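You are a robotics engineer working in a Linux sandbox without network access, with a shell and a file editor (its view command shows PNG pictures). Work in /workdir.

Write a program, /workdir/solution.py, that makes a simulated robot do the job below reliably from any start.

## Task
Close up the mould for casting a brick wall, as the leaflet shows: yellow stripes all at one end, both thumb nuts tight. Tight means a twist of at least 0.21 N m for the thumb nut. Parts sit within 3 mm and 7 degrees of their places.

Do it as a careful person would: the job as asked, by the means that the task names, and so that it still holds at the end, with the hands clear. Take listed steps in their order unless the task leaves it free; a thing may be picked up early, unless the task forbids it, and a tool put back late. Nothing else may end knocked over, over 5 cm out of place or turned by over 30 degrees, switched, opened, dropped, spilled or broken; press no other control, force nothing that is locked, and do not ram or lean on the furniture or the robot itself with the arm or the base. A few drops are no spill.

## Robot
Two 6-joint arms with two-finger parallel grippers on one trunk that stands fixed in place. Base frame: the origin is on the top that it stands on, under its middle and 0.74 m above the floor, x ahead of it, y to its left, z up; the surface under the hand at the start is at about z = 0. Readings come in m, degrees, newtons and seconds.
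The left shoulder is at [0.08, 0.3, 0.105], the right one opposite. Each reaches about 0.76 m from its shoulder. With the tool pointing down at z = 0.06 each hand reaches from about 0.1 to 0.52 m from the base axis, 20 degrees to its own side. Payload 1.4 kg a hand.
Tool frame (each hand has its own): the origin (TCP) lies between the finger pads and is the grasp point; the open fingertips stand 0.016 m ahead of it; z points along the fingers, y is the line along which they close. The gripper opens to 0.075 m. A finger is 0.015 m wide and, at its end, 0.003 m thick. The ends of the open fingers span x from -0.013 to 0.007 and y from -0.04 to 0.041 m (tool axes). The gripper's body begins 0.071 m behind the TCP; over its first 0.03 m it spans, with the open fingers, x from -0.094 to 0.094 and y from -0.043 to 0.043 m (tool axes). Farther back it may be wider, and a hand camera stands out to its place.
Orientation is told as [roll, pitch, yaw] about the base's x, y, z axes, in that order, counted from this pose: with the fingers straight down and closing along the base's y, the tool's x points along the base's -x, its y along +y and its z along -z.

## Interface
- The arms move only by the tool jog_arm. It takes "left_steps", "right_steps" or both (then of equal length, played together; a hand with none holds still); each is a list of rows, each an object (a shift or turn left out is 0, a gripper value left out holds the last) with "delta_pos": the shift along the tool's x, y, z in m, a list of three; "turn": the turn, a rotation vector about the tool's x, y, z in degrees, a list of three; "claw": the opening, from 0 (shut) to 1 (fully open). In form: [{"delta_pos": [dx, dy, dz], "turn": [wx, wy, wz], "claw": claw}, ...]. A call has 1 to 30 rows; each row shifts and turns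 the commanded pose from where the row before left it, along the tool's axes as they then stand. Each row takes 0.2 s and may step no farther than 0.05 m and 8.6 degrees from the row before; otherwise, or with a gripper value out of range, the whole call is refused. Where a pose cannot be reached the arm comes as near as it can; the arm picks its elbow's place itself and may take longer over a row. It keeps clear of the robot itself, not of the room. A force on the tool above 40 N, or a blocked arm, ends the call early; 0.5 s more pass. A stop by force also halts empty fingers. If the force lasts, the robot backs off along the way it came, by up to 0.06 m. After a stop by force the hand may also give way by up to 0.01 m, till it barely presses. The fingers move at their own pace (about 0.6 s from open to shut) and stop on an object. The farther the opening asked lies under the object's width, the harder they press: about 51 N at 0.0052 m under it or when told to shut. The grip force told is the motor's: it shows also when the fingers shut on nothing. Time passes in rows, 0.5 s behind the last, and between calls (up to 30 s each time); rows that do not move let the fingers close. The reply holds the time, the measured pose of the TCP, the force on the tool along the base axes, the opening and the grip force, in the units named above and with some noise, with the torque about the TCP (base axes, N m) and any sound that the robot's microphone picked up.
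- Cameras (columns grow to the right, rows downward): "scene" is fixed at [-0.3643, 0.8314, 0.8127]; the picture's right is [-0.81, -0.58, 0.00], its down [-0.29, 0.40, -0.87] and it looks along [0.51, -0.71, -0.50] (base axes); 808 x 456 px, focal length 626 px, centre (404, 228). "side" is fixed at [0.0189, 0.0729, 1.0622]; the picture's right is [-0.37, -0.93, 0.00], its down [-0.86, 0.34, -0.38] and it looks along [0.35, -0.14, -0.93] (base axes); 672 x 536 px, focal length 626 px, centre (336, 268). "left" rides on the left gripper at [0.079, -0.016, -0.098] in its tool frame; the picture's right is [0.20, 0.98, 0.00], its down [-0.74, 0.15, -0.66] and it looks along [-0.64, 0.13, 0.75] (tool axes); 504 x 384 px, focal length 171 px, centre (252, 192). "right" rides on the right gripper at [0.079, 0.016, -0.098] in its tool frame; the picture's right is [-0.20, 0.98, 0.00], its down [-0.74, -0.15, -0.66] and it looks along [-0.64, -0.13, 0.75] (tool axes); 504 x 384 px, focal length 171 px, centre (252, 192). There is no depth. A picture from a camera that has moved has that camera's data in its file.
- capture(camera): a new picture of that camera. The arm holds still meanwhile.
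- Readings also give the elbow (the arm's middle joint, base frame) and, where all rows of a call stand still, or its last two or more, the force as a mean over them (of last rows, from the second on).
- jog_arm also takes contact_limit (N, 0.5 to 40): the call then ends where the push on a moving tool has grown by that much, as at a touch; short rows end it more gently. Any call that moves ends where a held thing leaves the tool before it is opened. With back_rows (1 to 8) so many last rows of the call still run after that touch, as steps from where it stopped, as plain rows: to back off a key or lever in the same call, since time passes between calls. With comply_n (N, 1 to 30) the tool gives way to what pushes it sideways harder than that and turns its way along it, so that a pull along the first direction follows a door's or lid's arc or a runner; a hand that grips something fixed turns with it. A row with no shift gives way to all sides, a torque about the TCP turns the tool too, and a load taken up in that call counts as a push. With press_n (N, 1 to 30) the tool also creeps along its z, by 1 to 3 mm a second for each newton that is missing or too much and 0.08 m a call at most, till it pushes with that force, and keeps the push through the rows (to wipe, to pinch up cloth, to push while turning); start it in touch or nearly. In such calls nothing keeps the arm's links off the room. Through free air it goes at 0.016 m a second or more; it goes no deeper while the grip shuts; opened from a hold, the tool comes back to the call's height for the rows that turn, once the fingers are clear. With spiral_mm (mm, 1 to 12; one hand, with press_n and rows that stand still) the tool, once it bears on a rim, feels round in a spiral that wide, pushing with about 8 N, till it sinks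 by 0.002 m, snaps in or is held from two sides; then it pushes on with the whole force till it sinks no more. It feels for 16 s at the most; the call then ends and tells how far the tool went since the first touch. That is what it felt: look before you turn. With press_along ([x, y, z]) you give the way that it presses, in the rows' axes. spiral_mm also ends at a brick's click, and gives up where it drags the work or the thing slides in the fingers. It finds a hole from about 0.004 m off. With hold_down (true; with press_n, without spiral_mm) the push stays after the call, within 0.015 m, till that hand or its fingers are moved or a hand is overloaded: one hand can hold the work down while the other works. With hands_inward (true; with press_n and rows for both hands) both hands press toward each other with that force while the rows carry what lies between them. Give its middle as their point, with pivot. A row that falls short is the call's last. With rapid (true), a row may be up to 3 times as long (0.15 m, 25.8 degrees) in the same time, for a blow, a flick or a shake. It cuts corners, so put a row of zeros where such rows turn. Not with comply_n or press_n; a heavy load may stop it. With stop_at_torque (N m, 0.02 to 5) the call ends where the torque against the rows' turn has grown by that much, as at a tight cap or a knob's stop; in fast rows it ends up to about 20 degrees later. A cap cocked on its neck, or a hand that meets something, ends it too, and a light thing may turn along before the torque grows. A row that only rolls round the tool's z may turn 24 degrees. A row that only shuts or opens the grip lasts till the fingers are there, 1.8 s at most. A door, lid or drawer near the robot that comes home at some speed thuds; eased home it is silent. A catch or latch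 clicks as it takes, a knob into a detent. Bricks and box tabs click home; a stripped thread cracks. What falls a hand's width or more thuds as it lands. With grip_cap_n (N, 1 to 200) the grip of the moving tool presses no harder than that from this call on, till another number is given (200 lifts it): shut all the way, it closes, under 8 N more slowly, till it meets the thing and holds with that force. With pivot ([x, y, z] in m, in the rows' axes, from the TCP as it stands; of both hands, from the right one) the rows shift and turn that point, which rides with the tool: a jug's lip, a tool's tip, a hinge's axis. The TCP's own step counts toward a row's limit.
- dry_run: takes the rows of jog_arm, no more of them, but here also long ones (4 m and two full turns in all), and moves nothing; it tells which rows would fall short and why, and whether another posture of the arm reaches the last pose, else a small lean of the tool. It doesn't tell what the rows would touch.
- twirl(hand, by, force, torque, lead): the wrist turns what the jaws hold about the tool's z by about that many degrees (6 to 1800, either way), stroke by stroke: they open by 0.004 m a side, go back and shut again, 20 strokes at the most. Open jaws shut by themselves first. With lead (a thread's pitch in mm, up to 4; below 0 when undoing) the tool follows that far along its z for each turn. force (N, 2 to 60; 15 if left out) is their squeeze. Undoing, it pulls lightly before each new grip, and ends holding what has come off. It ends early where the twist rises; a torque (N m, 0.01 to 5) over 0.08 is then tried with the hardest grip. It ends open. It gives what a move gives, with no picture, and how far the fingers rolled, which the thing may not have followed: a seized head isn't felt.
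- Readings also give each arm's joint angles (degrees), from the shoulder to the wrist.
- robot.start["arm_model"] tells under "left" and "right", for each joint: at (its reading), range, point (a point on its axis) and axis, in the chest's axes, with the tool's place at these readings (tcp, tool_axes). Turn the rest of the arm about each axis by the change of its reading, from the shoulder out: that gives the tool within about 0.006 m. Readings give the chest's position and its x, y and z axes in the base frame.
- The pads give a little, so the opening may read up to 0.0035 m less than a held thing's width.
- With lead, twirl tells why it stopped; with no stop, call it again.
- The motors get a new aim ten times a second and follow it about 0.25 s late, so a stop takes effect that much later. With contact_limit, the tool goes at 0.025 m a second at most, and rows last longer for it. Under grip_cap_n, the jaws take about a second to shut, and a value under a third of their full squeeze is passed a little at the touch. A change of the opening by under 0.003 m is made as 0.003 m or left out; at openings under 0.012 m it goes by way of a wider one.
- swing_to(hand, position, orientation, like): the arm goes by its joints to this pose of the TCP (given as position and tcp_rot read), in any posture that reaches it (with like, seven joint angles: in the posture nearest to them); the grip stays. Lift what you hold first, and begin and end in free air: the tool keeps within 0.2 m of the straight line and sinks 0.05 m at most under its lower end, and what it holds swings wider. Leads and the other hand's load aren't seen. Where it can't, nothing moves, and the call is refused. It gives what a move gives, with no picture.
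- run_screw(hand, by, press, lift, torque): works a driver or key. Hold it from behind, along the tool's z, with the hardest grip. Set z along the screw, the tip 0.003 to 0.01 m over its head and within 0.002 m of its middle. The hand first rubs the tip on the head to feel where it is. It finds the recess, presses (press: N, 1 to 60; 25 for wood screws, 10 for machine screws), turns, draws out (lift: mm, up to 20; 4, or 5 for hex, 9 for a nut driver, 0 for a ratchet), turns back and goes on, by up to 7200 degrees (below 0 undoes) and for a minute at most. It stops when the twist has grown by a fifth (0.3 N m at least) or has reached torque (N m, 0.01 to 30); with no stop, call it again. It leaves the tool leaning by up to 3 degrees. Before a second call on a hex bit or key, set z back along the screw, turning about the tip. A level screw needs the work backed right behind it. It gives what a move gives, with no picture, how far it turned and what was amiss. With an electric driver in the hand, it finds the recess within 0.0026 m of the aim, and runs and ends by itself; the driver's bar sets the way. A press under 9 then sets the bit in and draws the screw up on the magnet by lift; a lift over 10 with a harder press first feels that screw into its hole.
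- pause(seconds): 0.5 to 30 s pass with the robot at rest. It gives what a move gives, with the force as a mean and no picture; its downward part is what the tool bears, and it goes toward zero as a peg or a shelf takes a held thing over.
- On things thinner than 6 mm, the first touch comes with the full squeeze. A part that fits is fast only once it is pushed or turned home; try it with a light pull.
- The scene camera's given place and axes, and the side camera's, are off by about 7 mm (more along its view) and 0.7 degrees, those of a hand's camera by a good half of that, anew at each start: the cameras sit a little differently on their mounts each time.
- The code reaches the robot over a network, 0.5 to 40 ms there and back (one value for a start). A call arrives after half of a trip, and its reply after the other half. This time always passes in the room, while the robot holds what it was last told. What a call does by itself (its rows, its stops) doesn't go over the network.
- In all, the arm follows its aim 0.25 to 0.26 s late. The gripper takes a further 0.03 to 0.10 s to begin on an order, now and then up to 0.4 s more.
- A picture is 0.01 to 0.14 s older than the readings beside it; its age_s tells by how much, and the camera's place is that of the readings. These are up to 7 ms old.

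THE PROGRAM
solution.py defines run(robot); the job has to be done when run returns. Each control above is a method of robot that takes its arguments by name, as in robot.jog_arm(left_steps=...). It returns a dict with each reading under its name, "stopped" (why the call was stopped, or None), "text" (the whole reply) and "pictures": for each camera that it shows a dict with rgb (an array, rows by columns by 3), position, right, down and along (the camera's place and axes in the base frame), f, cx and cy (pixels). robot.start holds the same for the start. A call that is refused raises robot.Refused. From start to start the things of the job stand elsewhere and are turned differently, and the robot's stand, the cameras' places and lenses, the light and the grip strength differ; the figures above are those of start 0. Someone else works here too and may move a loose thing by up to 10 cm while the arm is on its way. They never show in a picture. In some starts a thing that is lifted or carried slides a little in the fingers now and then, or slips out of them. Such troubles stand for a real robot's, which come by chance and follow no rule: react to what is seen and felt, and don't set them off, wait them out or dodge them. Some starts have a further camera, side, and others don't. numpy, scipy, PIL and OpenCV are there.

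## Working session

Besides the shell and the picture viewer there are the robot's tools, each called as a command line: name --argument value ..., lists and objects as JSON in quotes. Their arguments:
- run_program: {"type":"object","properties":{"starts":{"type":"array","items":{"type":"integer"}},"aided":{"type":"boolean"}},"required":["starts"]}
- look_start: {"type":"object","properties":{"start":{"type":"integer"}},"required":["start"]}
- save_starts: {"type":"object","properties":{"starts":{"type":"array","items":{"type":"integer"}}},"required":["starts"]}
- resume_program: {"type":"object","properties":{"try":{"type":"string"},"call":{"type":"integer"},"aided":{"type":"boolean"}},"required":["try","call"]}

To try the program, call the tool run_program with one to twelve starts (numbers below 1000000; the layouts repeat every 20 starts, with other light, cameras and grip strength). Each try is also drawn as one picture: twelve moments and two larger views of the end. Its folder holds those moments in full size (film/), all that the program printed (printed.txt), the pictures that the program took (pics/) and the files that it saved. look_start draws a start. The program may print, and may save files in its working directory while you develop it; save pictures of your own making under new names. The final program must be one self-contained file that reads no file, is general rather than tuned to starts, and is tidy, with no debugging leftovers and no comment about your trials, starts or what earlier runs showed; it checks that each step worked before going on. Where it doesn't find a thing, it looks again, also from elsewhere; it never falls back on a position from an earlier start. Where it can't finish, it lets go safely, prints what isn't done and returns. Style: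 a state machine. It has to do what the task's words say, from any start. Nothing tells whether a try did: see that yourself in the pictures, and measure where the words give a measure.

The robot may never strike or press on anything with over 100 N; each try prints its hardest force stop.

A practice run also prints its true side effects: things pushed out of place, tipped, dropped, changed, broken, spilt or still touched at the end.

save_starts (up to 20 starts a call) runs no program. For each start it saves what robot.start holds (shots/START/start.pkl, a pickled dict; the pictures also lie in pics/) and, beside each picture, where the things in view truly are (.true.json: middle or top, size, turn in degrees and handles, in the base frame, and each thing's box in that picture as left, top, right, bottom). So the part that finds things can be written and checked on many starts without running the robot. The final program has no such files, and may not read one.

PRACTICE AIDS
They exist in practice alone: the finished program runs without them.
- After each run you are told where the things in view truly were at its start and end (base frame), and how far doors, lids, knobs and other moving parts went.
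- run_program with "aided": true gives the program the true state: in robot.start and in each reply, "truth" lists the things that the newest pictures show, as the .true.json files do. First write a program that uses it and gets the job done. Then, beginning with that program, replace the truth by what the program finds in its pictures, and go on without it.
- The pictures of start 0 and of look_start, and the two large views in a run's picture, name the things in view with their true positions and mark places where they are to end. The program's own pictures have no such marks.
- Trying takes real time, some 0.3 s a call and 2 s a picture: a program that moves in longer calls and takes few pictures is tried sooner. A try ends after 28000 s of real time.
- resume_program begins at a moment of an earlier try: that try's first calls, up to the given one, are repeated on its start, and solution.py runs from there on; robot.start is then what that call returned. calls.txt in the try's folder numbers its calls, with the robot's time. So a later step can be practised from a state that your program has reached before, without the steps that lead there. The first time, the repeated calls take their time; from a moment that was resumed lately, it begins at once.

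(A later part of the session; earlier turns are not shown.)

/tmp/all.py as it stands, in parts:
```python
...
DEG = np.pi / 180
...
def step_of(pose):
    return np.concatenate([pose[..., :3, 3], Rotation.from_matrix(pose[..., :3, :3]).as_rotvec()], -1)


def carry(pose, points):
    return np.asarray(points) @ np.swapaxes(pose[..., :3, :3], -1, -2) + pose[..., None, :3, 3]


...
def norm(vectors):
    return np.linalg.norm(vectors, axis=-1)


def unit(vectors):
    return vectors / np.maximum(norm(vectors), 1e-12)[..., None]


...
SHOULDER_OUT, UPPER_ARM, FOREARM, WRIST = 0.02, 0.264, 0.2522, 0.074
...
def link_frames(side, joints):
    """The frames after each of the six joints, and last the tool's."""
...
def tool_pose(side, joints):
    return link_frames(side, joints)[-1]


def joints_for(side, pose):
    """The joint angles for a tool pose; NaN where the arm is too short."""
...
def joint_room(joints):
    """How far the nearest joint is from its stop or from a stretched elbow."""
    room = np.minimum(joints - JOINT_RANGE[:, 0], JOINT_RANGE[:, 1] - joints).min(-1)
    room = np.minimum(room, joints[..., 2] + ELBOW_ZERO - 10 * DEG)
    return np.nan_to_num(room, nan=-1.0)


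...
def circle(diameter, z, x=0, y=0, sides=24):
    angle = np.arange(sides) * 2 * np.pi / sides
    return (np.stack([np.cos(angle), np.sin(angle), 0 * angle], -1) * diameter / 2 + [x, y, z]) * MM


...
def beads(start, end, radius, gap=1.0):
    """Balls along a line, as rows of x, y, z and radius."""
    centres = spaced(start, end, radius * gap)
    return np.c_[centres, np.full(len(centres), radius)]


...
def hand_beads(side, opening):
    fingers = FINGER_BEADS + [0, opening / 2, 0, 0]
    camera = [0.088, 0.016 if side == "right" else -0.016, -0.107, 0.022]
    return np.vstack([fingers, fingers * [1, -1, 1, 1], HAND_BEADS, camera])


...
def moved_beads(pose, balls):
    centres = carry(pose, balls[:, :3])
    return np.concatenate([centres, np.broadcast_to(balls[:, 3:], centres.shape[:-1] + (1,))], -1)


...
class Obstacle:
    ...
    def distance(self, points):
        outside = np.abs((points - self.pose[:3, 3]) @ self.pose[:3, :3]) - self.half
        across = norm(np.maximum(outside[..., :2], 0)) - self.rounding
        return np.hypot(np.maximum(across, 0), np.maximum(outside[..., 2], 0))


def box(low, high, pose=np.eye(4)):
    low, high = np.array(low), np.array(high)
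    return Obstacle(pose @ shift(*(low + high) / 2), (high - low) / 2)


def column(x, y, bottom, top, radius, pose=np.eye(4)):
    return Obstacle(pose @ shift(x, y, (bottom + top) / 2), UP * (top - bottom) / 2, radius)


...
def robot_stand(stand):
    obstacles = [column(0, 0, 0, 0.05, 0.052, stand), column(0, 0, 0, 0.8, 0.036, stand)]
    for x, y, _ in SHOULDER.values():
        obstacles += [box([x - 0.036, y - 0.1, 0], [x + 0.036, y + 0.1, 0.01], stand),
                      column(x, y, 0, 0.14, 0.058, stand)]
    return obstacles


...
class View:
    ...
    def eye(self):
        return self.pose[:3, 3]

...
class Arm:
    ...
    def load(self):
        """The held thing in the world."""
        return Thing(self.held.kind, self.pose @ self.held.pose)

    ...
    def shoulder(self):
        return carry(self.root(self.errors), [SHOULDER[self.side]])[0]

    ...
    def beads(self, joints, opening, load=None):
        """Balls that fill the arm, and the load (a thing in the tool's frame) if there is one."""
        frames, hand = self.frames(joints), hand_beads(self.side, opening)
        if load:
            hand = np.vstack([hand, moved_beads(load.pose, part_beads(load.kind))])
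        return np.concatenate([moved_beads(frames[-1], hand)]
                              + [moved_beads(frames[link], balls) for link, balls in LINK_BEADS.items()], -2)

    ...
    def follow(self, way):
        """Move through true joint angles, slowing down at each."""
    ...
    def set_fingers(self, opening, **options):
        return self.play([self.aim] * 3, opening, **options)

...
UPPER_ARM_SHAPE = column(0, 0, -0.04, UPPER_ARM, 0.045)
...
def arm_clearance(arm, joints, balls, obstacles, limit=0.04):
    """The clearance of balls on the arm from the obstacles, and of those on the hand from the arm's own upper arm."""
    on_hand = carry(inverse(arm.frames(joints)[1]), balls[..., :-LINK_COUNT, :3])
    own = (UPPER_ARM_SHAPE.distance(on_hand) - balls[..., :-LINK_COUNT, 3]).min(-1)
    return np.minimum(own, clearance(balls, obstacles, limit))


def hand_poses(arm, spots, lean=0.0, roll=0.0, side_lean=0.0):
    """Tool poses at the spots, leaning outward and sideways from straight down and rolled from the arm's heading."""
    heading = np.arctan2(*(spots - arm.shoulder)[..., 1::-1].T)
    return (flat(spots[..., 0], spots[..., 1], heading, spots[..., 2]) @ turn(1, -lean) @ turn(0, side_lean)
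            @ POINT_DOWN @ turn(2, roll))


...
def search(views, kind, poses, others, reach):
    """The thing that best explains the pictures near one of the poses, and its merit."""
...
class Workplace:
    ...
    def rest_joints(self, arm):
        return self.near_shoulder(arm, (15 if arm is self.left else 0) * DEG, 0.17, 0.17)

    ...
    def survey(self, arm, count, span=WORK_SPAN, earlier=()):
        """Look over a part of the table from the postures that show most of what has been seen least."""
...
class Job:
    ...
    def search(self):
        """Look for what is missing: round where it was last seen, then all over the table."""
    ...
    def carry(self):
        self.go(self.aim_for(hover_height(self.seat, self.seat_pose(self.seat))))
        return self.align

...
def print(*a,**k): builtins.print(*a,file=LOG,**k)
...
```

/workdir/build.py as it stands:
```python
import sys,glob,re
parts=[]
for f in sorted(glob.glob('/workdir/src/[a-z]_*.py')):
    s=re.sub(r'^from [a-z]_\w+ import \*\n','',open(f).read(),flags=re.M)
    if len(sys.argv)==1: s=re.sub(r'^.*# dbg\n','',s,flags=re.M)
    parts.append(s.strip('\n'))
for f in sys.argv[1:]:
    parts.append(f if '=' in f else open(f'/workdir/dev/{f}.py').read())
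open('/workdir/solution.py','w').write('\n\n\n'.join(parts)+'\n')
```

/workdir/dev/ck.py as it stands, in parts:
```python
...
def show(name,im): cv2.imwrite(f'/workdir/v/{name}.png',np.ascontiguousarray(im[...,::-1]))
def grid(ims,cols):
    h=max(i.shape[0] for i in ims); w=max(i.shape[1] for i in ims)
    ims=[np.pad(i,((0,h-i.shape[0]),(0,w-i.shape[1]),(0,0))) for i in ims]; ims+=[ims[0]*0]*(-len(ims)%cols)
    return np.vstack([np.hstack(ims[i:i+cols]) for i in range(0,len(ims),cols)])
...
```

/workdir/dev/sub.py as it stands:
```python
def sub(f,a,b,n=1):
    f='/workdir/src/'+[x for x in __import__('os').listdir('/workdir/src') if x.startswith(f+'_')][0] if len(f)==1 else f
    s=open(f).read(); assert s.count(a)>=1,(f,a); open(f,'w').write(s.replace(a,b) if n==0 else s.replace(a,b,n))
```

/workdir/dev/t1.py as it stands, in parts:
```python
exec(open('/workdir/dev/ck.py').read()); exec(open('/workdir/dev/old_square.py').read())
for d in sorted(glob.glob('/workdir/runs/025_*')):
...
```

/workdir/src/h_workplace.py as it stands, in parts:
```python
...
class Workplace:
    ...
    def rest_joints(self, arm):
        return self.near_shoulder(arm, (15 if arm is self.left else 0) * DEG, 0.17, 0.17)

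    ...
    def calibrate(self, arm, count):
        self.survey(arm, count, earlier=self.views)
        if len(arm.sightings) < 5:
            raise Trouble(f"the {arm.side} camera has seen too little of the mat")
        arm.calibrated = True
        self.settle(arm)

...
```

View /workdir/runs/025_start126/film.png

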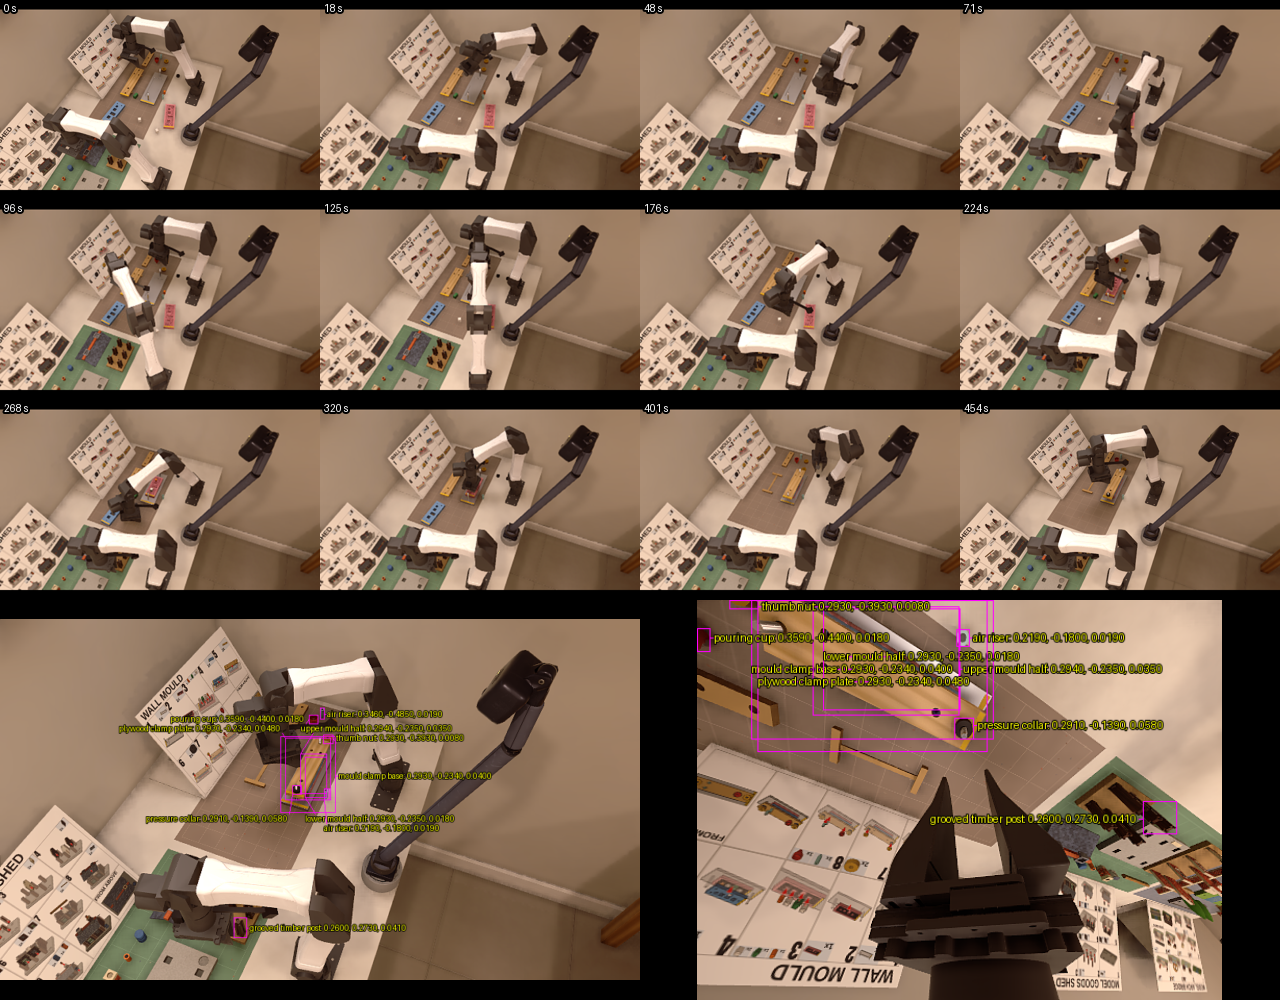

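```bash
cd /workdir && python3 - <<'E'
exec(open('/workdir/dev/sub.py').read())
sub('h','(15 if arm is self.left else 0) * DEG, 0.17, 0.17)','(15 if arm is self.left else 0) * DEG, 0.18, 0.165, 10 * DEG)')
sub('h','''        self.survey(arm, count, earlier=self.views)
        if len(arm.sightings) < 5:
''','''        for more in (count, 4, 4, 4, 4):
            self.survey(arm, more, earlier=self.views)
            if len(arm.sightings) >= 7:
                break
        if len(arm.sightings) < 4:
''')
E
cat > dev/x_dry.py <<'E'
def START(job):
    p=job.place; a=p.right; r=np.random.default_rng(job.robot.robot.start['time_s']==0 and 1)
    a.follow([a.joints,p.rest_joints(a)]); a.set_fingers(0.036)
    N=40000; hd=r.uniform(-1.6,1.6,N); out=r.uniform(.06,.16,N)
    spots=np.c_[a.shoulder[:2]+out[:,None]*np.c_[np.cos(hd),np.sin(hd)],r.uniform(.02,.07,N)]
    P=hand_poses(a,spots,r.uniform(-50,25,N)*DEG,r.uniform(-115,115,N)*DEG,r.uniform(-40,40,N)*DEG)
    J=joints_for('right',P); J=J[joint_room(J)>3*DEG][:3000]
    old=a.true_joints; balls=a.beads(J,.036)
    own=arm_clearance(a,J,balls+[0,0,0,0],robot_stand(np.eye(4))[2:])
    J=J[(own>-.045)&(own<.02)][:500]; res=[]
    J0=joints_for('right',a.reading)
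    for q in J:
        mid=q.copy(); mid[1:4]=J0[1:4]
        way=np.vstack([np.linspace(J0,mid,8),np.linspace(mid,q,9)[1:]]); C=tool_pose('right',way)
        rows=[{"delta_pos": s[:3].tolist(), "turn": (s[3:] / DEG).tolist()} for s in step_of(inverse(C[:-1])@C[1:])]
        try: t=job.robot.robot.dry_run(right_steps=rows)['text']
        except job.robot.Refused as e: t='REF '+str(e)
        res.append((way,t))
    pickle.dump(res,open('dry.pkl','wb'))
    for w,t in res[:12]: print(t[:420])
E
python3 build.py wrap x_dry
```

```text
(no output)
```

run_program --starts '[0]'

```text
start 0: the program ran to its end; ended at 6 s after 502 calls; force stops 0; side effects: none; picture: runs/026_start0/film.png
truly, at the start (base frame, m): mould clamp base middle [0.221, -0.166, 0.04], turned -172.0 degrees; lower mould half middle [0.247, 0.151, 0.009], turned -120.0 degrees; window core middle [0.396, 0.139, 0.013], turned -176.0 degrees; door core middle [0.264, -0.048, 0.013], turned -133.0 degrees; window core middle [0.365, 0.082, 0.013], turned -101.0 degrees; round vent core middle [0.547, 0.179, 0.013], turned 13.0 degrees; upper mould half middle [0.455, 0.105, 0.008], turned -90.0 degrees; plywood clamp plate middle [0.43, -0.122, 0.015], turned -89.0 degrees; pressure collar middle [0.263, -0.349, 0.005], turned -142.0 degrees; pressure collar middle [0.539, -0.392, 0.005], turned 144.0 degrees; pouring cup middle [0.152, -0.409, 0.018], turned -14.0 degrees; air riser middle [0.37, -0.181, 0.019], turned 123.0 degrees; air riser middle [0.391, -0.333, 0.019], turned 36.0 degrees; thumb nut middle [0.315, -0.379, 0.008], turned -31.0 degrees; thumb nut middle [0.318, -0.433, 0.008], turned -73.0 degrees; slate roof middle [0.43, 0.335, 0.026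], turned -90.0 degrees
truly, at the end (base frame, m): mould clamp base middle [0.221, -0.166, 0.04], turned -172.0 degrees; lower mould half middle [0.247, 0.151, 0.009], turned -120.0 degrees; window core middle [0.396, 0.139, 0.013], turned -176.0 degrees; door core middle [0.264, -0.048, 0.013], turned -133.0 degrees; window core middle [0.365, 0.082, 0.013], turned -101.0 degrees; round vent core middle [0.547, 0.179, 0.013], turned 13.0 degrees; upper mould half middle [0.455, 0.105, 0.008], turned -90.0 degrees; plywood clamp plate middle [0.43, -0.122, 0.015], turned -89.0 degrees; pressure collar middle [0.263, -0.349, 0.005], turned -142.0 degrees; pressure collar middle [0.539, -0.392, 0.005], turned 144.0 degrees; pouring cup middle [0.152, -0.409, 0.018], turned -14.0 degrees; air riser middle [0.37, -0.181, 0.019], turned 123.0 degrees; air riser middle [0.391, -0.333, 0.019], turned 36.0 degrees; thumb nut middle [0.315, -0.379, 0.008], turned -31.0 degrees; thumb nut middle [0.318, -0.433, 0.008], turned -73.0 degrees; slate roof middle [0.43, 0.335, 0.026], turned -90.0 degrees
```

```bash
cd /workdir && cut -c1-420 runs/026_start0/log.txt | head -16
```

```text
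right hand would fall short: row 12, 13, 14, 15 (row 12: the arm would meet the robot's body; short by 0.022 m and 1.0 degrees; no clear posture reaches the last pose from here)
right hand would fall short: row 14, 15 (row 14: the arm would meet the robot's body; short by 0.022 m and 1.0 degrees; no clear posture reaches the last pose from here)
right hand would fall short: row 13, 14, 15 (row 13: the arm would meet the robot's body; short by 0.02 m and 2.0 degrees; no clear posture reaches the last pose from here)
right hand would fall short: row 13, 14, 15 (row 13: the arm would meet the robot's body; short by 0.014 m and 1.0 degrees; no clear posture reaches the last pose from here)
every row is in reach
every row is in reach
every row is in reach
right hand would fall short: row 14, 15 (row 14: the arm would meet the robot's body; short by 0.021 m and 8.0 degrees; no clear posture reaches the last pose from here)
right hand would fall short: row 15 (row 15: the arm would meet the robot's body; short by 0.013 m and 4.0 degrees; no clear posture reaches the last pose from here)
right hand would fall short: row 14, 15 (row 14: the arm would meet the robot's body; short by 0.014 m and 2.0 degrees; no clear posture reaches the last pose from here)
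right hand would fall short: row 13, 14, 15 (row 13: the arm would meet the robot's body; short by 0.007 m and 1.0 degrees; no clear posture reaches the last pose from here; it does with the tool turned by [-12.0, 2.0, -8.0] degrees about the base axes)
every row is in reach
END 2 calls 3.3 s; real 40 MB 162 cpu 2
```

```bash
cd /workdir && export OMP_NUM_THREADS=1 OPENBLAS_NUM_THREADS=1; cat > dev/t2.py <<'E'
exec(open('/workdir/dev/ck.py').read())
res=pickle.load(open('/workdir/runs/026_start0/dry.pkl','rb'))
Q=[];Y=[]
for w,t in res:
    if t.startswith('every'): Q+=list(w[-3:]); Y+=[0]*3
    elif 'meet the robot' in t:
        k=int(re.search(r'\(row (\d+)',t)[1]); Q+=[w[k],w[k-1]]; Y+=[1,0]
    else: print(t[:150])
Q=np.array(Q);Y=np.array(Y); print(len(Y),Y.sum())
F=link_frames('right',Q); hb=hand_beads('right',.036); B=moved_beads(F[-1],hb)
up=carry(inverse(F[1]),B[...,:3]); tu=carry(inverse(F[0]),B[...,:3]); r=B[...,3]
du=(UPPER_ARM_SHAPE.distance(up)-r); dt=(column(0,0,-.105,.035,.058).distance(tu)-r)
d=np.minimum(du.min(1),dt.min(1))*1000
for lo in range(-45,25,5): m=(d>lo)&(d<=lo+5); print(lo,m.sum(),Y[m].sum(), ' upper', (m&(du.min(1)<dt.min(1))).sum(), Y[m&(du.min(1)<dt.min(1))].sum())
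import matplotlib; matplotlib.use('Agg'); import matplotlib.pyplot as plt
fig,ax=plt.subplots(2,3,figsize=(15,9))
for row,(P,D) in enumerate(((up,du),(tu,dt))):
    m=(du.min(1)<dt.min(1))==(row==0); i=D.argmin(1); p=P[np.arange(len(Y)),i]; rr=r[0][i]
    n=p.copy(); n[:,:2]-=unit(p[:,:2])*rr[:,None]
    for y,c in((0,'g'),(1,'r')):
        k=m&(Y==y); ax[row,0].plot(n[k,0],n[k,1],c+'.'); ax[row,1].plot(norm(n[k,:2]),n[k,2],c+'.'); ax[row,2].plot(hb[i[k],0]+np.random.randn(k.sum())*.003,D.min(1)[k],c+'.')
    for x in ax[row]: x.grid()
plt.tight_layout(); plt.savefig('/workdir/v/a.png',dpi=75)
np.savez('/workdir/dev/dry.npz',Q=Q,Y=Y)
E
python3 dev/t2.py
```

```text
1206 294
-45 0 0  upper 0 0
-40 0 0  upper 0 0
-35 0 0  upper 0 0
-30 0 0  upper 0 0
-25 64 60  upper 59 55
-20 63 33  upper 52 24
-15 94 61  upper 70 41
-10 112 47  upper 94 40
-5 88 11  upper 71 8
0 88 13  upper 70 10
5 98 12  upper 79 10
10 108 17  upper 86 15
15 79 9  upper 61 7
20 68 5  upper 63 5Traceback (most recent call last):
  File "/workdir/dev/t2.py", line 15, in <module>
    import matplotlib; matplotlib.use('Agg'); import matplotlib.pyplot as plt
    ^^^^^^^^^^^^^^^^^
ModuleNotFoundError: No module named 'matplotlib'
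```

```bash
cd /workdir && export OMP_NUM_THREADS=1 OPENBLAS_NUM_THREADS=1; cat >> dev/ck.py <<'E'
def scatter(x,y,c,lab='',S=420):
    im=np.full((S,S,3),255,np.uint8); x0,x1,y0,y1=x.min(),x.max(),y.min(),y.max()
    for a,b,k in zip(x,y,c): cv2.circle(im,(int(15+(a-x0)/(x1-x0)*(S-30)),int(S-15-(b-y0)/(y1-y0)*(S-45))),2,(220,0,0) if k else (0,160,0),-1)
    cv2.putText(im,f'{lab} x {x0:.0f}..{x1:.0f} y {y0:.0f}..{y1:.0f}',(3,14),0,.45,(0,0,0),1); im[-1]=im[:,-1]=0; return im
E
python3 - <<'E'
s=open('/workdir/dev/t2.py').read(); s=s[:s.index('for lo in')]+'''
ims=[]
for row,(P,D) in enumerate(((up,du),(tu,dt))):
    m=(du.min(1)<dt.min(1))==(row==0); i=D.argmin(1); p=P[np.arange(len(Y)),i]; rr=r[0][i]
    n=p.copy(); n[:,:2]-=unit(p[:,:2])*rr[:,None]; n*=1000; m&=d<25
    ims+=[scatter(n[m,0],n[m,1],Y[m],'xy'),scatter(norm(n[m,:2]),n[m,2],Y[m],'rz'),scatter(hb[i[m],0]*1000+np.random.randn(m.sum())*3,d[m],Y[m],'handx,d')]
k=(Y==1)&(d>0); print(np.c_[Q[k]/DEG,d[k]][:25].round())
ims+=[scatter(Q[:,2]/DEG,Q[:,3]/DEG,Y,'J3,J4'),scatter(Q[:,4]/DEG,Q[:,5]/DEG,Y,'J5,J6'),scatter(Q[:,0]/DEG,Q[:,1]/DEG,Y,'J1,J2')]
show('a',grid(ims,3))
'''
open('/workdir/dev/t2.py','w').write(s)
E
python3 dev/t2.py
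```

```text
1206 294
[[-120.00   17.00  128.00   82.00   85.00   70.00   36.00]
 [  55.00    8.00  131.00   78.00   83.00  -51.00   12.00]
 [-119.00  -29.00  143.00   69.00   75.00   48.00   12.00]
 [ -89.00  -16.00  138.00   76.00   75.00   20.00    2.00]
 [  86.00   12.00  125.00   77.00  102.00   49.00   49.00]
 [ -92.00   -6.00  133.00   79.00   93.00   64.00   13.00]
 [ -68.00   -8.00  134.00   76.00   86.00  -42.00    8.00]
 [ -60.00  -13.00  133.00   83.00   77.00 -102.00   14.00]
 [ -88.00   11.00  135.00   76.00   85.00   86.00   29.00]
 [-111.00  -16.00  138.00   73.00   90.00   59.00   11.00]
 [  96.00    6.00  127.00   82.00   92.00  -81.00   47.00]
 [  55.00   10.00  138.00   74.00   97.00  -56.00    6.00]
 [ -87.00   14.00  123.00   83.00   76.00  -75.00   41.00]
 [  47.00    6.00  129.00   78.00   87.00   16.00   13.00]
 [-104.00   21.00  128.00   74.00   73.00   22.00   39.00]
 [-105.00  -16.00  145.00   69.00   69.00   36.00    2.00]
 [  92.00  -34.00  139.00   75.00  108.00   90.00   13.00]
 [  41.00    5.00  134.00   78.00   98.00   85.00   18.00]
 [  85.00  -15.00  134.00   81.00  103.00   90.00   11.00]
 [ 101.00   -5.00  121.00   78.00   96.00  -91.00   95.00]
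 [ -84.00  -12.00  133.00   72.00   84.00  -37.00   16.00]
 [ 102.00   -6.00  121.00   78.00   98.00   11.00   16.00]
 [-116.00  -24.00  150.00   55.00   69.00   30.00    7.00]
 [-106.00  -20.00  136.00   70.00   78.00   14.00    9.00]
 [ -26.00   27.00  132.00   80.00   96.00  -75.00   18.00]]
```

View /workdir/v/a.png

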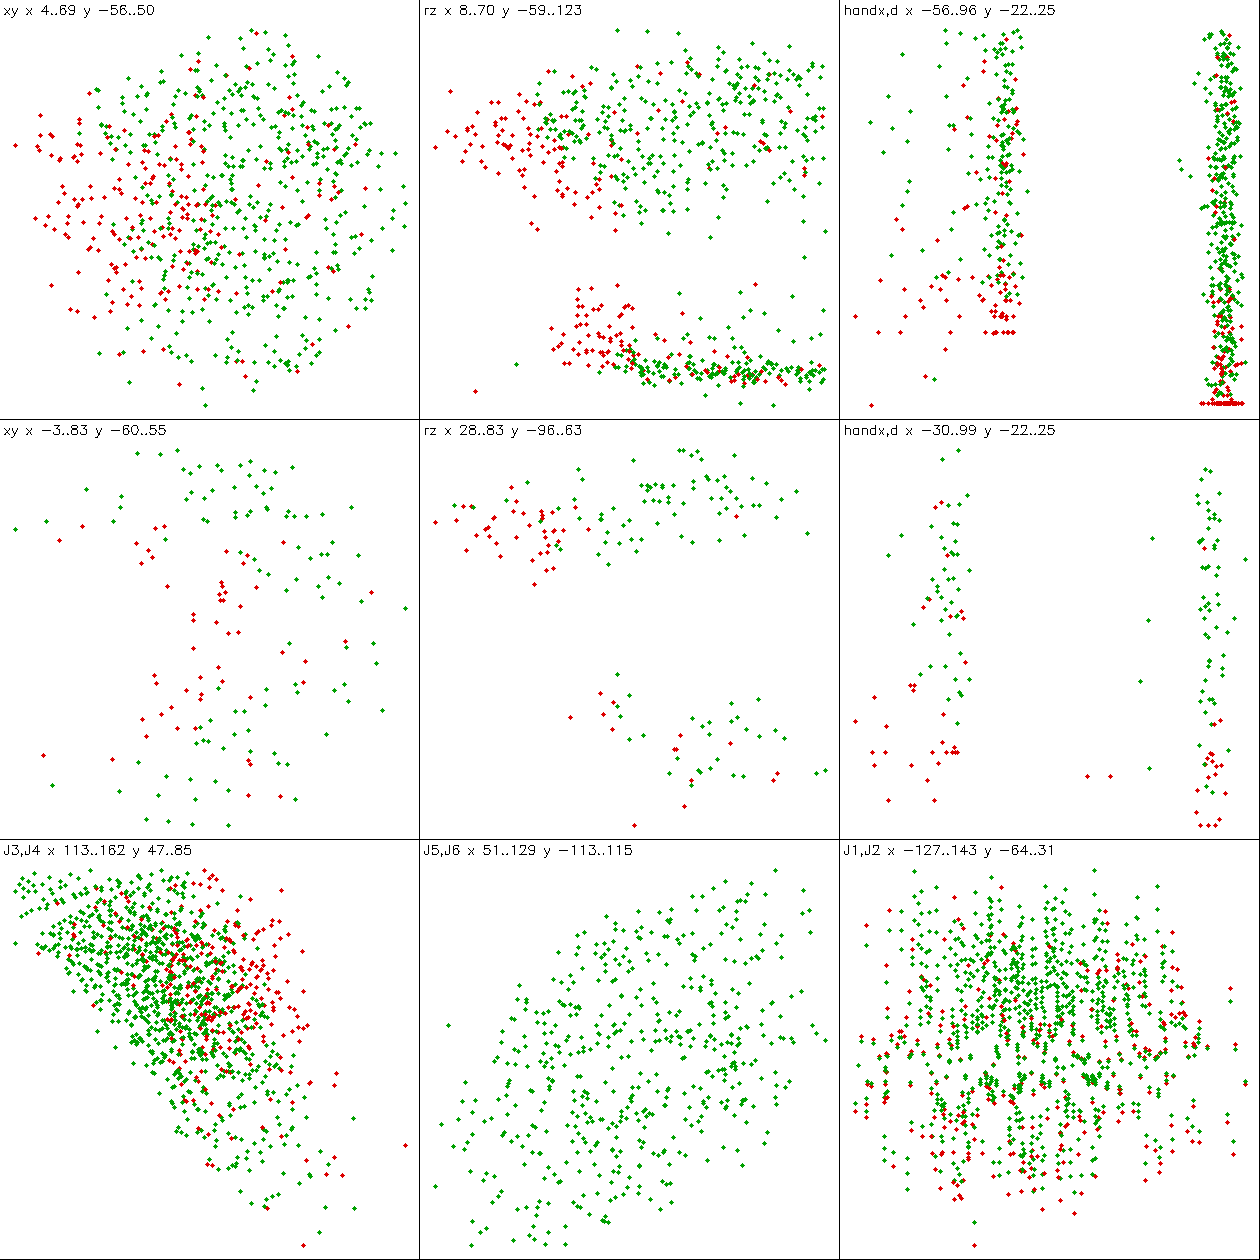

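```bash
cd /workdir && export OMP_NUM_THREADS=1 OPENBLAS_NUM_THREADS=1; cat > dev/t2.py <<'E'
exec(open('/workdir/dev/ck.py').read())
D=np.load('/workdir/dev/dry.npz'); Q,Y=D['Q'],D['Y']
F=link_frames('right',Q); hb=hand_beads('right',.036); B=moved_beads(F[-1],hb)
up=carry(inverse(F[1]),B[...,:3]); r=B[...,3]; x,y=.06,-.3
def d(o,P=B[...,:3]): return (o.distance(P)-r).min(1)*1000
pl=d(box([x - 0.036, y - 0.1, 0], [x + 0.036, y + 0.1, 0.01])); print('plate',np.sort(pl[(Y==1)]).round()[:70]); print(np.sort(pl[Y==0]).round()[:30])
for h in (.01,.02,.025):
  pl=d(box([x - 0.036, y - 0.1, 0], [x + 0.036, y + 0.1, h]))
  for ru in (.045,.04,.036,.033):
    for rt in (.058,.052,.048):
        m=np.minimum(np.minimum(d(column(0,0,-.04,UPPER_ARM,ru),up),d(column(x,y,0,.14,rt))),pl)
        print(h,ru,rt,'refused but ok',((m>3)&(Y==1)).sum(),'allowed but not ok',((m<3)&(Y==0)).sum(),end=' | ')
    print()
E
python3 dev/t2.py
```

```text
Traceback (most recent call last):
  File "/workdir/dev/t2.py", line 2, in <module>
    D=np.load('/workdir/dev/dry.npz'); Q,Y=D['Q'],D['Y']
FileNotFoundError: [Errno 2] No such file or directory: '/workdir/dev/dry.npz'
```

```bash
cd /workdir && export OMP_NUM_THREADS=1 OPENBLAS_NUM_THREADS=1; python3 - <<'E'
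s=open('/workdir/dev/t2.py').read()
s=s.replace("D=np.load('/workdir/dev/dry.npz'); Q,Y=D['Q'],D['Y']","""Q=[];Y=[]
for w,t in pickle.load(open('/workdir/runs/026_start0/dry.pkl','rb')):
    if t.startswith('every'): Q+=list(w[-3:]); Y+=[0]*3
    else: k=int(re.search(r'\\(row (\\d+)',t)[1]); Q+=[w[k],w[k-1]]; Y+=[1,0]
Q=np.array(Q);Y=np.array(Y)""")
open('/workdir/dev/t2.py','w').write(s)
E
python3 dev/t2.py
```

```text
plate [-2.00 -2.00  1.00  2.00  5.00  5.00  6.00  9.00  9.00 10.00 10.00 10.00 10.00 11.00 11.00 12.00 13.00 14.00 14.00 14.00 15.00 15.00 15.00 16.00 16.00 17.00 17.00 18.00 18.00 18.00 18.00 19.00 19.00
 19.00 19.00 19.00 20.00 20.00 21.00 21.00 21.00 21.00 22.00 22.00 22.00 23.00 23.00 23.00 25.00 25.00 25.00 25.00 25.00 26.00 26.00 26.00 26.00 26.00 27.00 27.00 27.00 27.00 27.00 28.00 28.00 28.00
 28.00 28.00 29.00 29.00]
[ 6.00  7.00  7.00  9.00 10.00 12.00 12.00 13.00 14.00 14.00 16.00 16.00 16.00 16.00 17.00 17.00 18.00 18.00 18.00 18.00 18.00 19.00 20.00 21.00 21.00 22.00 22.00 22.00 22.00 22.00]
0.01 0.045 0.058 refused but ok 72 allowed but not ok 251 | 0.01 0.045 0.052 refused but ok 72 allowed but not ok 245 | 0.01 0.045 0.048 refused but ok 72 allowed but not ok 242 | 
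0.01 0.04 0.058 refused but ok 82 allowed but not ok 194 | 0.01 0.04 0.052 refused but ok 84 allowed but not ok 180 | 0.01 0.04 0.048 refused but ok 84 allowed but not ok 172 | 
0.01 0.036 0.058 refused but ok 87 allowed but not ok 160 | 0.01 0.036 0.052 refused but ok 92 allowed but not ok 142 | 0.01 0.036 0.048 refused but ok 93 allowed but not ok 127 | 
0.01 0.033 0.058 refused but ok 92 allowed but not ok 135 | 0.01 0.033 0.052 refused but ok 101 allowed but not ok 115 | 0.01 0.033 0.048 refused but ok 107 allowed but not ok 97 | 
0.02 0.045 0.058 refused but ok 68 allowed but not ok 252 | 0.02 0.045 0.052 refused but ok 68 allowed but not ok 246 | 0.02 0.045 0.048 refused but ok 68 allowed but not ok 243 | 
0.02 0.04 0.058 refused but ok 78 allowed but not ok 196 | 0.02 0.04 0.052 refused but ok 80 allowed but not ok 182 | 0.02 0.04 0.048 refused but ok 80 allowed but not ok 174 | 
0.02 0.036 0.058 refused but ok 83 allowed but not ok 162 | 0.02 0.036 0.052 refused but ok 88 allowed but not ok 144 | 0.02 0.036 0.048 refused but ok 89 allowed but not ok 129 | 
0.02 0.033 0.058 refused but ok 88 allowed but not ok 137 | 0.02 0.033 0.052 refused but ok 97 allowed but not ok 117 | 0.02 0.033 0.048 refused but ok 103 allowed but not ok 99 | 
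0.025 0.045 0.058 refused but ok 66 allowed but not ok 254 | 0.025 0.045 0.052 refused but ok 66 allowed but not ok 248 | 0.025 0.045 0.048 refused but ok 66 allowed but not ok 245 | 
0.025 0.04 0.058 refused but ok 76 allowed but not ok 198 | 0.025 0.04 0.052 refused but ok 77 allowed but not ok 184 | 0.025 0.04 0.048 refused but ok 77 allowed but not ok 176 | 
0.025 0.036 0.058 refused but ok 81 allowed but not ok 164 | 0.025 0.036 0.052 refused but ok 85 allowed but not ok 146 | 0.025 0.036 0.048 refused but ok 86 allowed but not ok 131 | 
0.025 0.033 0.058 refused but ok 86 allowed but not ok 139 | 0.025 0.033 0.052 refused but ok 94 allowed but not ok 119 | 0.025 0.033 0.048 refused but ok 100 allowed but not ok 101 | 
```

```bash
cd /workdir && export OMP_NUM_THREADS=1 OPENBLAS_NUM_THREADS=1; python3 - <<'E'
s=open('/workdir/dev/t2.py').read(); s=s[:s.index('pl=d(')]+'''
m=np.minimum(d(column(0,0,-.04,UPPER_ARM,.045),up),d(column(x,y,0,.14,.058)))
k=m>-2; T=(F[-1][:,:3,3]-[x,y,0])*1000; C=(B[:,-1,:3]-[x,y,0])*1000
back=(carry(F[-1],[[-.094,0,-.07]])[:,0]-[x,y,0])*1000
show('a',grid([scatter(T[k,0],T[k,1],Y[k],'tcp xy'),scatter(norm(T[k,:2]),T[k,2],Y[k],'tcp rz'),scatter(np.abs(T[k,0]),T[k,2],Y[k],'tcp |x|z'),scatter(C[k,0],C[k,1],Y[k],'cam xy'),scatter(norm(C[k,:2]),C[k,2],Y[k],'cam rz'),scatter(Q[k,0]/DEG,Q[k,3]/DEG,Y[k],'J1 J4')],3))
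'''
open('/workdir/dev/t3.py','w').write(s)
E
python3 dev/t3.py
```

```text
(no output)
```

View /workdir/v/a.png

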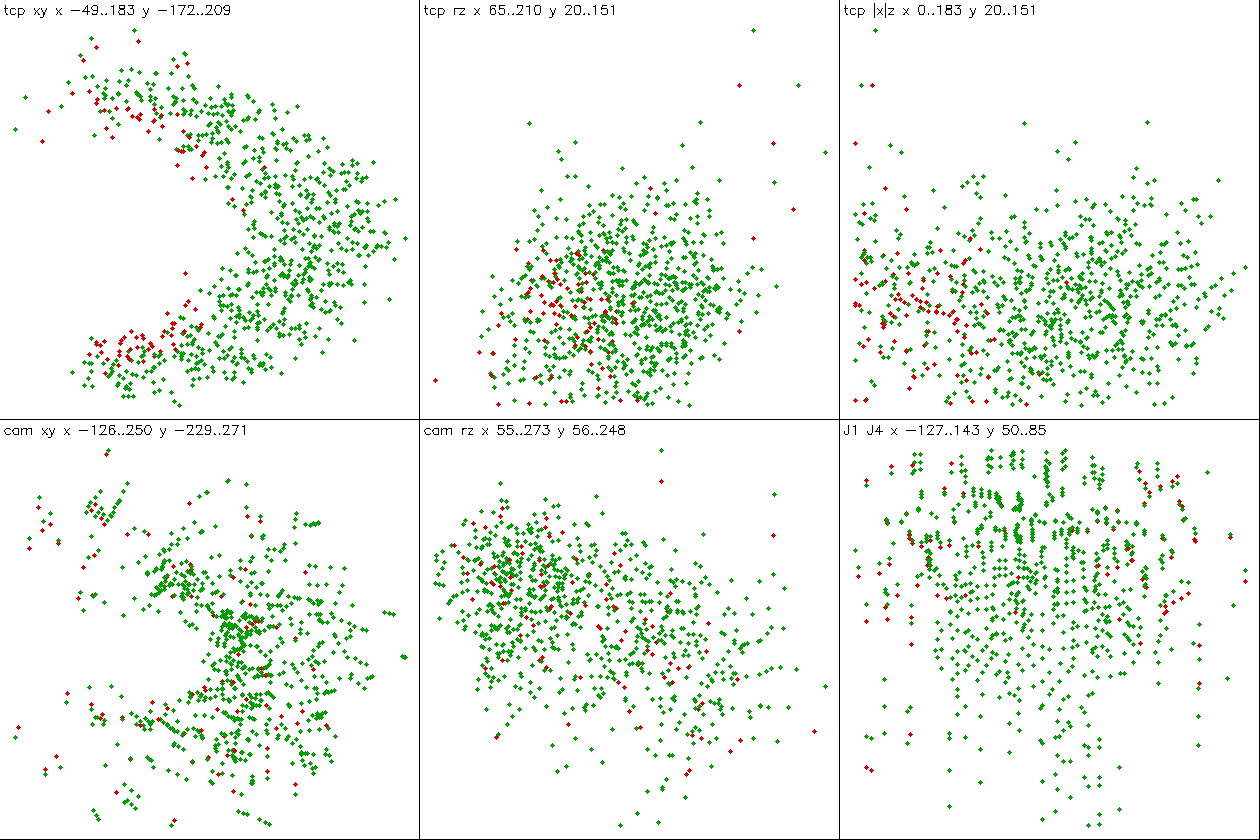

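```bash
cd /workdir && export OMP_NUM_THREADS=1 OPENBLAS_NUM_THREADS=1; python3 - <<'E'
s=open('/workdir/dev/t2.py').read(); s=s[:s.index('pl=d(')]+'''
from scipy.optimize import differential_evolution
keep=B[:,::1]
def model(v):
    ru,rt,hx,hy,h,rp,ux=v
    return np.minimum.reduce([d(column(ux,0,-.04,UPPER_ARM,ru),up),d(column(x,y,0,.14,rt)),d(box([x-hx,y-hy,0],[x+hx,y+hy,h])),d(column(0,0,0,.8,rp))])
def loss(v):
    m=model(v); return (4*np.clip(m[Y==1]-1,0,5).sum()+np.clip(3-m[Y==0],0,5).sum())
v=np.array([.04,.05,.04,.1,.06,.04,0]); best=loss(v)
for st in (.008,.004,.002,.002):
  for it in range(2):
    for i in range(7):
        for sg in (1,-1):
            w=v.copy(); w[i]+=sg*st; l=loss(w)
            if l<best: best,v=l,w
m=model(v); print(v*1000,((m>3)&(Y==1)).sum(),((m<3)&(Y==0)).sum(),np.sort(m[Y==1])[-20:])
'''
open('/workdir/dev/t3.py','w').write(s)
E
time python3 dev/t3.py
```

```text
[ 34.00  58.00  38.00 106.00  56.00  44.00  -8.00] 10 152 [1.59 1.62 1.67 1.81 2.06 2.17 2.39 2.42 2.42 2.46 3.65 3.77 4.75 5.20 5.39 5.96 6.36 6.49 6.83 7.45]
real	0m5.739s
user	0m4.601s
sys	0m1.120s
```

```bash
cd /workdir && export OMP_NUM_THREADS=1 OPENBLAS_NUM_THREADS=1; cat > dev/st.py <<'E'
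import re,glob,sys,numpy as np
np.set_printoptions(suppress=True,precision=1,linewidth=200)
V=lambda s:[np.array(x.split(),float) for x in re.findall(r'\[([-\d. ]+)\]',s)]
rows={}
for d in sorted(sum((glob.glob(f'/workdir/runs/{r}*') for r in sys.argv[1:]),[])):
    kind=None
    for l in open(d+'/log.txt'):
        if l.startswith('=='): kind=re.match(r'== (.*?) (left|right)',l)[1]
        w=l.split()
        if len(w)>3 and w[1] in('sight','approach','grip','released','nut'):
            f=float(w[3] if w[1] in('sight','nut') else w[2]); rows.setdefault((w[1],kind),[]).append(f)
            if w[1] in('sight','nut'): rows.setdefault(('stack',kind),[]).append(float(w[2]))
            v=V(l); T=re.search(r'T\[([-\d. ]+)\] (\d+)',l)
            if w[1]=='sight' and (np.abs(v[1][:3]).max()>2.5 or np.abs(v[1][3:]).max()>2 or f<.45): print(d[-3:],kind,re.sub(r'\s+',' ',l)[:150])
for k in sorted(rows): r=np.sort(rows[k]); print(k[0][:5],k[1][:6],len(r),' '.join('%.2f'%x for x in (r[0],r[min(1,len(r)-1)],np.median(r))),end=' | ')
E
python3 dev/st.py 024 025; echo; grep -A200 '== pressure\|== collar' runs/025_start129/log.txt | grep -v '^\[' | sed 's/  */ /g; s/\[ /[/g' | cut -c1-150 | head -24; grep inspect runs/025_start129/log.txt | sed 's/  */ /g'
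```

```text
120 upper mould half  321 sight 0.88 0.30 [-0.3 -0.2] [-0.9 -0.4 0.3 -0.0 -0.4 0.0] [ 1.2 1.7 18.0 -0.1 -0.1 0.4] T[-1.0 0.4 -4.0] 0 
120 upper mould half  325 sight 0.77 0.29 [-0.0 0.2] [-0.9 -0.3 0.3 -0.0 0.0 -0.1] [ 0.0 0.2 15.7 -0.1 -0.5 0.1] T[-1.1 0.6 -3.7] 0 
120 upper mould half  331 sight 0.86 0.34 [ 0.5 -0.2] [-0.4 -0.3 0.4 0.1 -0.6 0.1] [-0.8 0.2 3.3 -0.2 1.0 -0.5] T[-0.2 0.8 -3.3] 0 
120 air riser  967 sight 0.95 0.33 [-0.1 -0.1] [-0.0 -0.0 -0.0 0.0 0.0 -0.0] [-0.3 0.8 0.6 0.1 0.1 0.0] T[ 0.9 0.1 -1.0] 0 
122 collar  314 sight 0.83 0.29 [-0.0 -0.0] [ 0.2 -0.0 0.1 0.0 0.0 0.0] [-0.4 0.6 0.3 -0.1 -0.7 -0.0] T[-0.0 -0.6 -0.3] 1 
124 vent core  244 sight 0.86 0.43 [ 0.0 -0.0] [-0.0 -0.2 -0.0 0.0 0.0 0.0] [ 0.4 0.5 0.6 0.1 -0.2 0.0] T[-0.5 -0.6 -0.1] 0 
123 vent core  159 sight 0.94 0.43 [-0.0 -0.0] [-0.1 0.1 0.0 -0.0 0.0 -0.0] [ 0.3 0.1 -0.2 -0.1 -0.0 -0.0] T[-0.6 -1.1 0.8] 0 
126 vent core  233 sight 0.88 0.37 [-0.0 0.0] [-0.0 -0.1 -0.0 0.0 -0.0 0.0] [-0.2 0.6 -0.1 0.2 -0.0 -0.0] T[-1.0 -1.6 0.6] 0 
126 collar  411 sight 0.78 0.39 [-0.1 -0.1] [ 0.1 0.2 0.0 -0.0 -0.0 -0.0] [ 0.4 0.2 0.5 -0.2 -0.2 0.0] T[ 0.0 -0.2 -0.5] 0 
128 vent core  208 sight 0.85 0.38 [-0.2 -0.1] [ 0.2 -0.1 0.1 -0.0 0.0 0.0] [ 0.9 -0.3 -0.1 0.4 0.2 -0.0] T[-0.5 -1.6 0.6] 0 
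128 upper mould half  283 sight 0.81 0.38 [0.2 0.1] [-0.6 -1.0 0.1 -0.0 0.4 -0.2] [ 2.7 -1.5 21.6 0.0 -0.8 -0.4] T[-0.4 -1.0 -2.5] 5 
128 collar  389 sight 0.94 0.44 [-0.0 0.2] [ 0.2 -0.0 0.1 -0.0 0.0 0.0] [ 0.4 0.1 -0.0 0.1 -0.2 0.0] T[ 0.3 -0.7 0.1] 0 
129 vent core  139 sight 0.97 0.30 [ 0.0 -0.1] [ 0.1 -0.1 0.0 0.0 -0.0 0.0] [ 0.9 -0.3 -0.3 -0.1 -0.2 0.0] T[-0.6 -1.0 -0.2] 0 
129 collar  251 sight 0.75 0.44 [-0.0 -0.2] [ 0.1 0.1 0.0 -0.0 0.0 0.0] [-1.0 -0.6 0.8 -0.0 -0.1 0.0] T[ 0.4 -0.9 0.2] 0 
129 collar  271 sight 0.81 0.41 [-0.8 -0.2] [ 0.1 -0.2 0.0 0.0 0.0 0.0] [ 0.4 1.8 -0.5 -1.4 0.2 0.0] T[ 1.0 -0.7 -0.5] 1 
129 air riser  578 sight 0.93 0.38 [-0.2 0.4] [ 0.3 -0.2 0.2 0.0 -0.0 -0.0] [ 1.2 -1.1 18.3 -0.0 -0.1 0.0] T[ 0.2 2.0 -5.8] 0 
129 air riser  581 sight 0.92 0.38 [0.1 0.1] [ 0.2 -0.2 0.1 0.0 -0.0 -0.0] [ 0.9 -0.1 15.1 -0.1 -0.5 0.0] T[ 0.0 1.2 -5.5] 0 
129 air riser  584 sight 0.92 0.37 [-0.0 -0.0] [ 0.3 -0.2 0.1 0.0 -0.0 -0.0] [ 1.0 0.8 14.5 0.2 -0.6 0.0] T[ 0.5 1.8 -5.9] 0 
129 air riser  589 sight 0.94 0.35 [0.1 0.1] [ 0.2 -0.1 0.1 0.0 -0.0 -0.0] [ 1.5 1.5 5.5 0.1 -1.8 -0.0] T[ 0.0 1.2 -5.9] 1 
130 vent core  168 sight 0.94 0.42 [0.2 0.1] [ 1.1 -0.0 0.4 0.0 0.2 -0.0] [-2.6 1.0 31.8 0.3 0.4 0.0] T[ 0.6 -2.3 -0.3] 1 
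130 vent core  173 sight 0.94 0.34 [-0.0 0.0] [ 0.8 -0.1 0.3 0.0 0.0 -0.0] [ 1.5 -0.4 0.5 2.0 2.0 -0.0] T[ 1.0 -1.8 -0.0] 3 
appro air ri 18 0.62 0.63 0.78 | appro clamp  8 0.98 0.98 0.98 | appro collar 18 0.14 0.81 0.93 | appro door c 9 0.74 0.75 0.80 | appro lower  9 0.90 0.91 0.94 | appro pourin 7 0.75 0.76 0.80 | appro thumb  15 0.82 0.84 0.93 | appro upper  12 0.54 0.54 0.95 | appro vent c 9 0.75 0.77 0.85 | appro window 20 0.52 0.60 0.68 | grip air ri 17 0.42 0.44 0.71 | grip clamp  8 0.96 0.96 0.97 | grip collar 16 0.51 0.51 0.75 | grip door c 9 0.63 0.76 0.83 | grip lower  9 0.82 0.84 0.90 | grip pourin 7 0.65 0.67 0.72 | grip thumb  15 0.76 0.77 0.83 | grip upper  9 0.88 0.95 0.96 | grip vent c 9 0.53 0.54 0.65 | grip window 20 0.61 0.65 0.73 | nut run_do 162 0.76 0.77 0.91 | nut snug 52 0.79 0.79 0.90 | nut tighte 14 0.79 0.84 0.91 | relea air ri 14 0.68 0.72 0.82 | relea clamp  8 0.94 0.95 0.96 | relea collar 15 0.60 0.64 0.78 | relea door c 9 0.59 0.73 0.77 | relea lower  9 0.91 0.92 0.93 | relea pourin 7 0.67 0.74 0.76 | relea thumb  14 0.83 0.83 0.91 | relea upper  8 0.89 0.91 0.97 | relea vent c 9 0.65 0.69 0.80 | relea window 18 0.60 0.61 0.70 | sight air ri 53 0.33 0.35 0.69 | sight clamp  31 0.93 0.93 0.96 | sight collar 57 0.29 0.39 0.68 | sight door c 35 0.50 0.53 0.82 | sight lower  35 0.82 0.82 0.90 | sight pourin 24 0.53 0.60 0.74 | sight thumb  51 0.70 0.71 0.84 | sight upper  27 0.29 0.30 0.95 | sight vent c 33 0.30 0.34 0.55 | sight window 67 0.60 0.61 0.79 | stack air ri 53 0.80 0.82 0.93 | stack clamp  31 0.00 0.00 0.93 | stack collar 57 0.75 0.78 0.91 | stack door c 35 0.86 0.87 0.90 | stack lower  35 0.72 0.74 0.88 | stack pourin 24 0.77 0.79 0.90 | stack run_do 162 0.77 0.77 0.91 | stack snug 52 0.80 0.80 0.93 | stack thumb  51 0.77 0.77 0.90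 | stack tighte 14 0.85 0.87 0.94 | stack upper  27 0.75 0.77 0.86 | stack vent c 33 0.85 0.85 0.90 | stack window 67 0.83 0.85 0.92 | 
== collar right 0.3 lean 0 
 234 approach 0.83 1.02 [-0.1 -0.2 -0.0] T[0.8 -0.0 0.0] 0
 at grasp [-0.8 0.7 -0.8 -0.1 0.1 0.5] [0.5 -0.9 0.3]
 237 grip 0.59 w19.4 tw0.0 [0.4 0.5] [-0.0 0.2 18.7]
 240 sight 0.86 0.56 [-0.1 -0.2] [0.3 0.1 0.3 -0.0 0.1 -0.0] [0.1 -0.6 34.9 0.1 -0.7 -0.0] T[-0.7 -0.9 0.2] 1
 242 sight 0.88 0.55 [-0.0 0.2] [-0.0 0.1 0.2 -0.0 0.0 -0.0] [-0.9 -0.1 30.7 -0.3 0.2 0.0] T[0.2 -0.6 0.3] 0
 244 sight 0.87 0.55 [0.0 -0.1] [0.2 0.1 0.2 -0.0 0.0 -0.0] [-0.0 0.3 28.7 -0.1 -0.0 0.0] T[-0.6 -1.0 0.3] 0
 first [-0.6 -0.3 23.5 -0.2 0.1 -0.0] [0.0 0.5 0.1]
 down [-0.5 -0.6 17.3 -0.2 -0.0 -0.0] [-0.7 -0.5 0.5]
 down [-0.4 -0.2 11.5 -0.1 -0.1 0.0] [0.7 0.6 0.5]
 down [-1.3 -0.2 6.2 -0.2 -0.0 0.0] [0.4 -0.4 0.2]
 down [-0.9 -1.0 2.0 -0.1 -0.1 0.0] [-0.7 0.1 0.6]
 down [-0.8 -0.9 0.0 -0.1 -0.0 0.0] [0.5 0.1 0.1]
 251 sight 0.75 0.44 [-0.0 -0.2] [0.1 0.1 0.0 -0.0 0.0 0.0] [-1.0 -0.6 0.8 -0.0 -0.1 0.0] T[0.4 -0.9 0.2] 0
 255 released 0.70 [-1.5 -0.9 -0.0 0.0 0.0 -0.0] T[1.0 -0.7 0.0] 0
== collar right 0.3 lean 0 
 258 approach 0.85 1.01 [0.1 -0.2 -0.0] T[0.3 -0.6 0.0] 0
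 at grasp [0.0 -0.1 0.3 0.0 -0.1 0.3] [0.2 0.0 -0.2]
 261 grip 0.77 w20.2 tw0.0 [0.6 0.1] [-1.7 0.7 17.9]
 264 sight 0.87 0.65 [-0.3 0.2] [0.4 -0.5 0.1 0.0 0.1 0.0] [-1.6 1.3 35.7 0.1 0.4 -0.0] T[1.3 -1.0 -0.6] 0
 266 sight 0.84 0.66 [-0.0 -0.0] [0.4 -0.3 0.2 0.0 0.1 0.0] [-0.1 0.9 30.2 -0.1 -0.0 -0.0] T[1.3 -0.6 -1.1] 0
 268 sight 0.84 0.67 [0.1 0.1] [0.5 -0.5 0.2 0.0 0.1 0.0] [-0.2 0.9 29.8 0.0 0.0 0.0] T[1.1 -0.5 -0.7] 0
 first [0.3 -0.3 26.8 -0.1 -0.1 0.0] [-0.5 1.4 15.4]
 [stop] 270 jog_arm stopped in row 3 (right hand): it sank and bears again, or is held from two sides; the commanded pose is now the measured one
[638 988s] inspect
 inspect lower mould half 0.62 8 [ 0.2 -1.4 -0.0 -0.0 -0.0 -0.2]
 inspect window core 0.0 0 [-0.1 0.1 0.0 -0.0 -0.0 -0.0]
 inspect vent core 0.0 0 [ 0.4 -0.2 0.0 -0.0 0.0 -0.0]
 inspect window core 0.0 0 [-0.2 -0.5 0.0 0.0 -0.0 -0.0]
 inspect door core 0.0 0 [ 0.5 0.4 0.0 -0.0 -0.0 0.1]
 inspect upper mould half 0.86 70 [-0.6 -0.3 -0.0 -0.0 0.0 -0.6]
 inspect clamp plate 0.91 381 [-0.0 -1.4 -0.0 -0.0 0.0 -0.3]
 inspect collar 0.63 9 [-1.8 -0.7 -0.0 0.0 -0.0 -0.0]
 inspect collar 0.0 0 [ 0.0 1.4 -0.0 -0.0 -0.0 -0.0]
 inspect thumb nut 0.87 206 [ 0.7 -0.4 0.6 -0.0 -0.0 -0.0]
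 inspect thumb nut 0.88 246 [-0.2 -1.3 -0.6 0.0 0.0 -0.0]
 inspect air riser 0.3 284 [ 0.1 0.1 0.0 0.0 0.0 -0.0]
```

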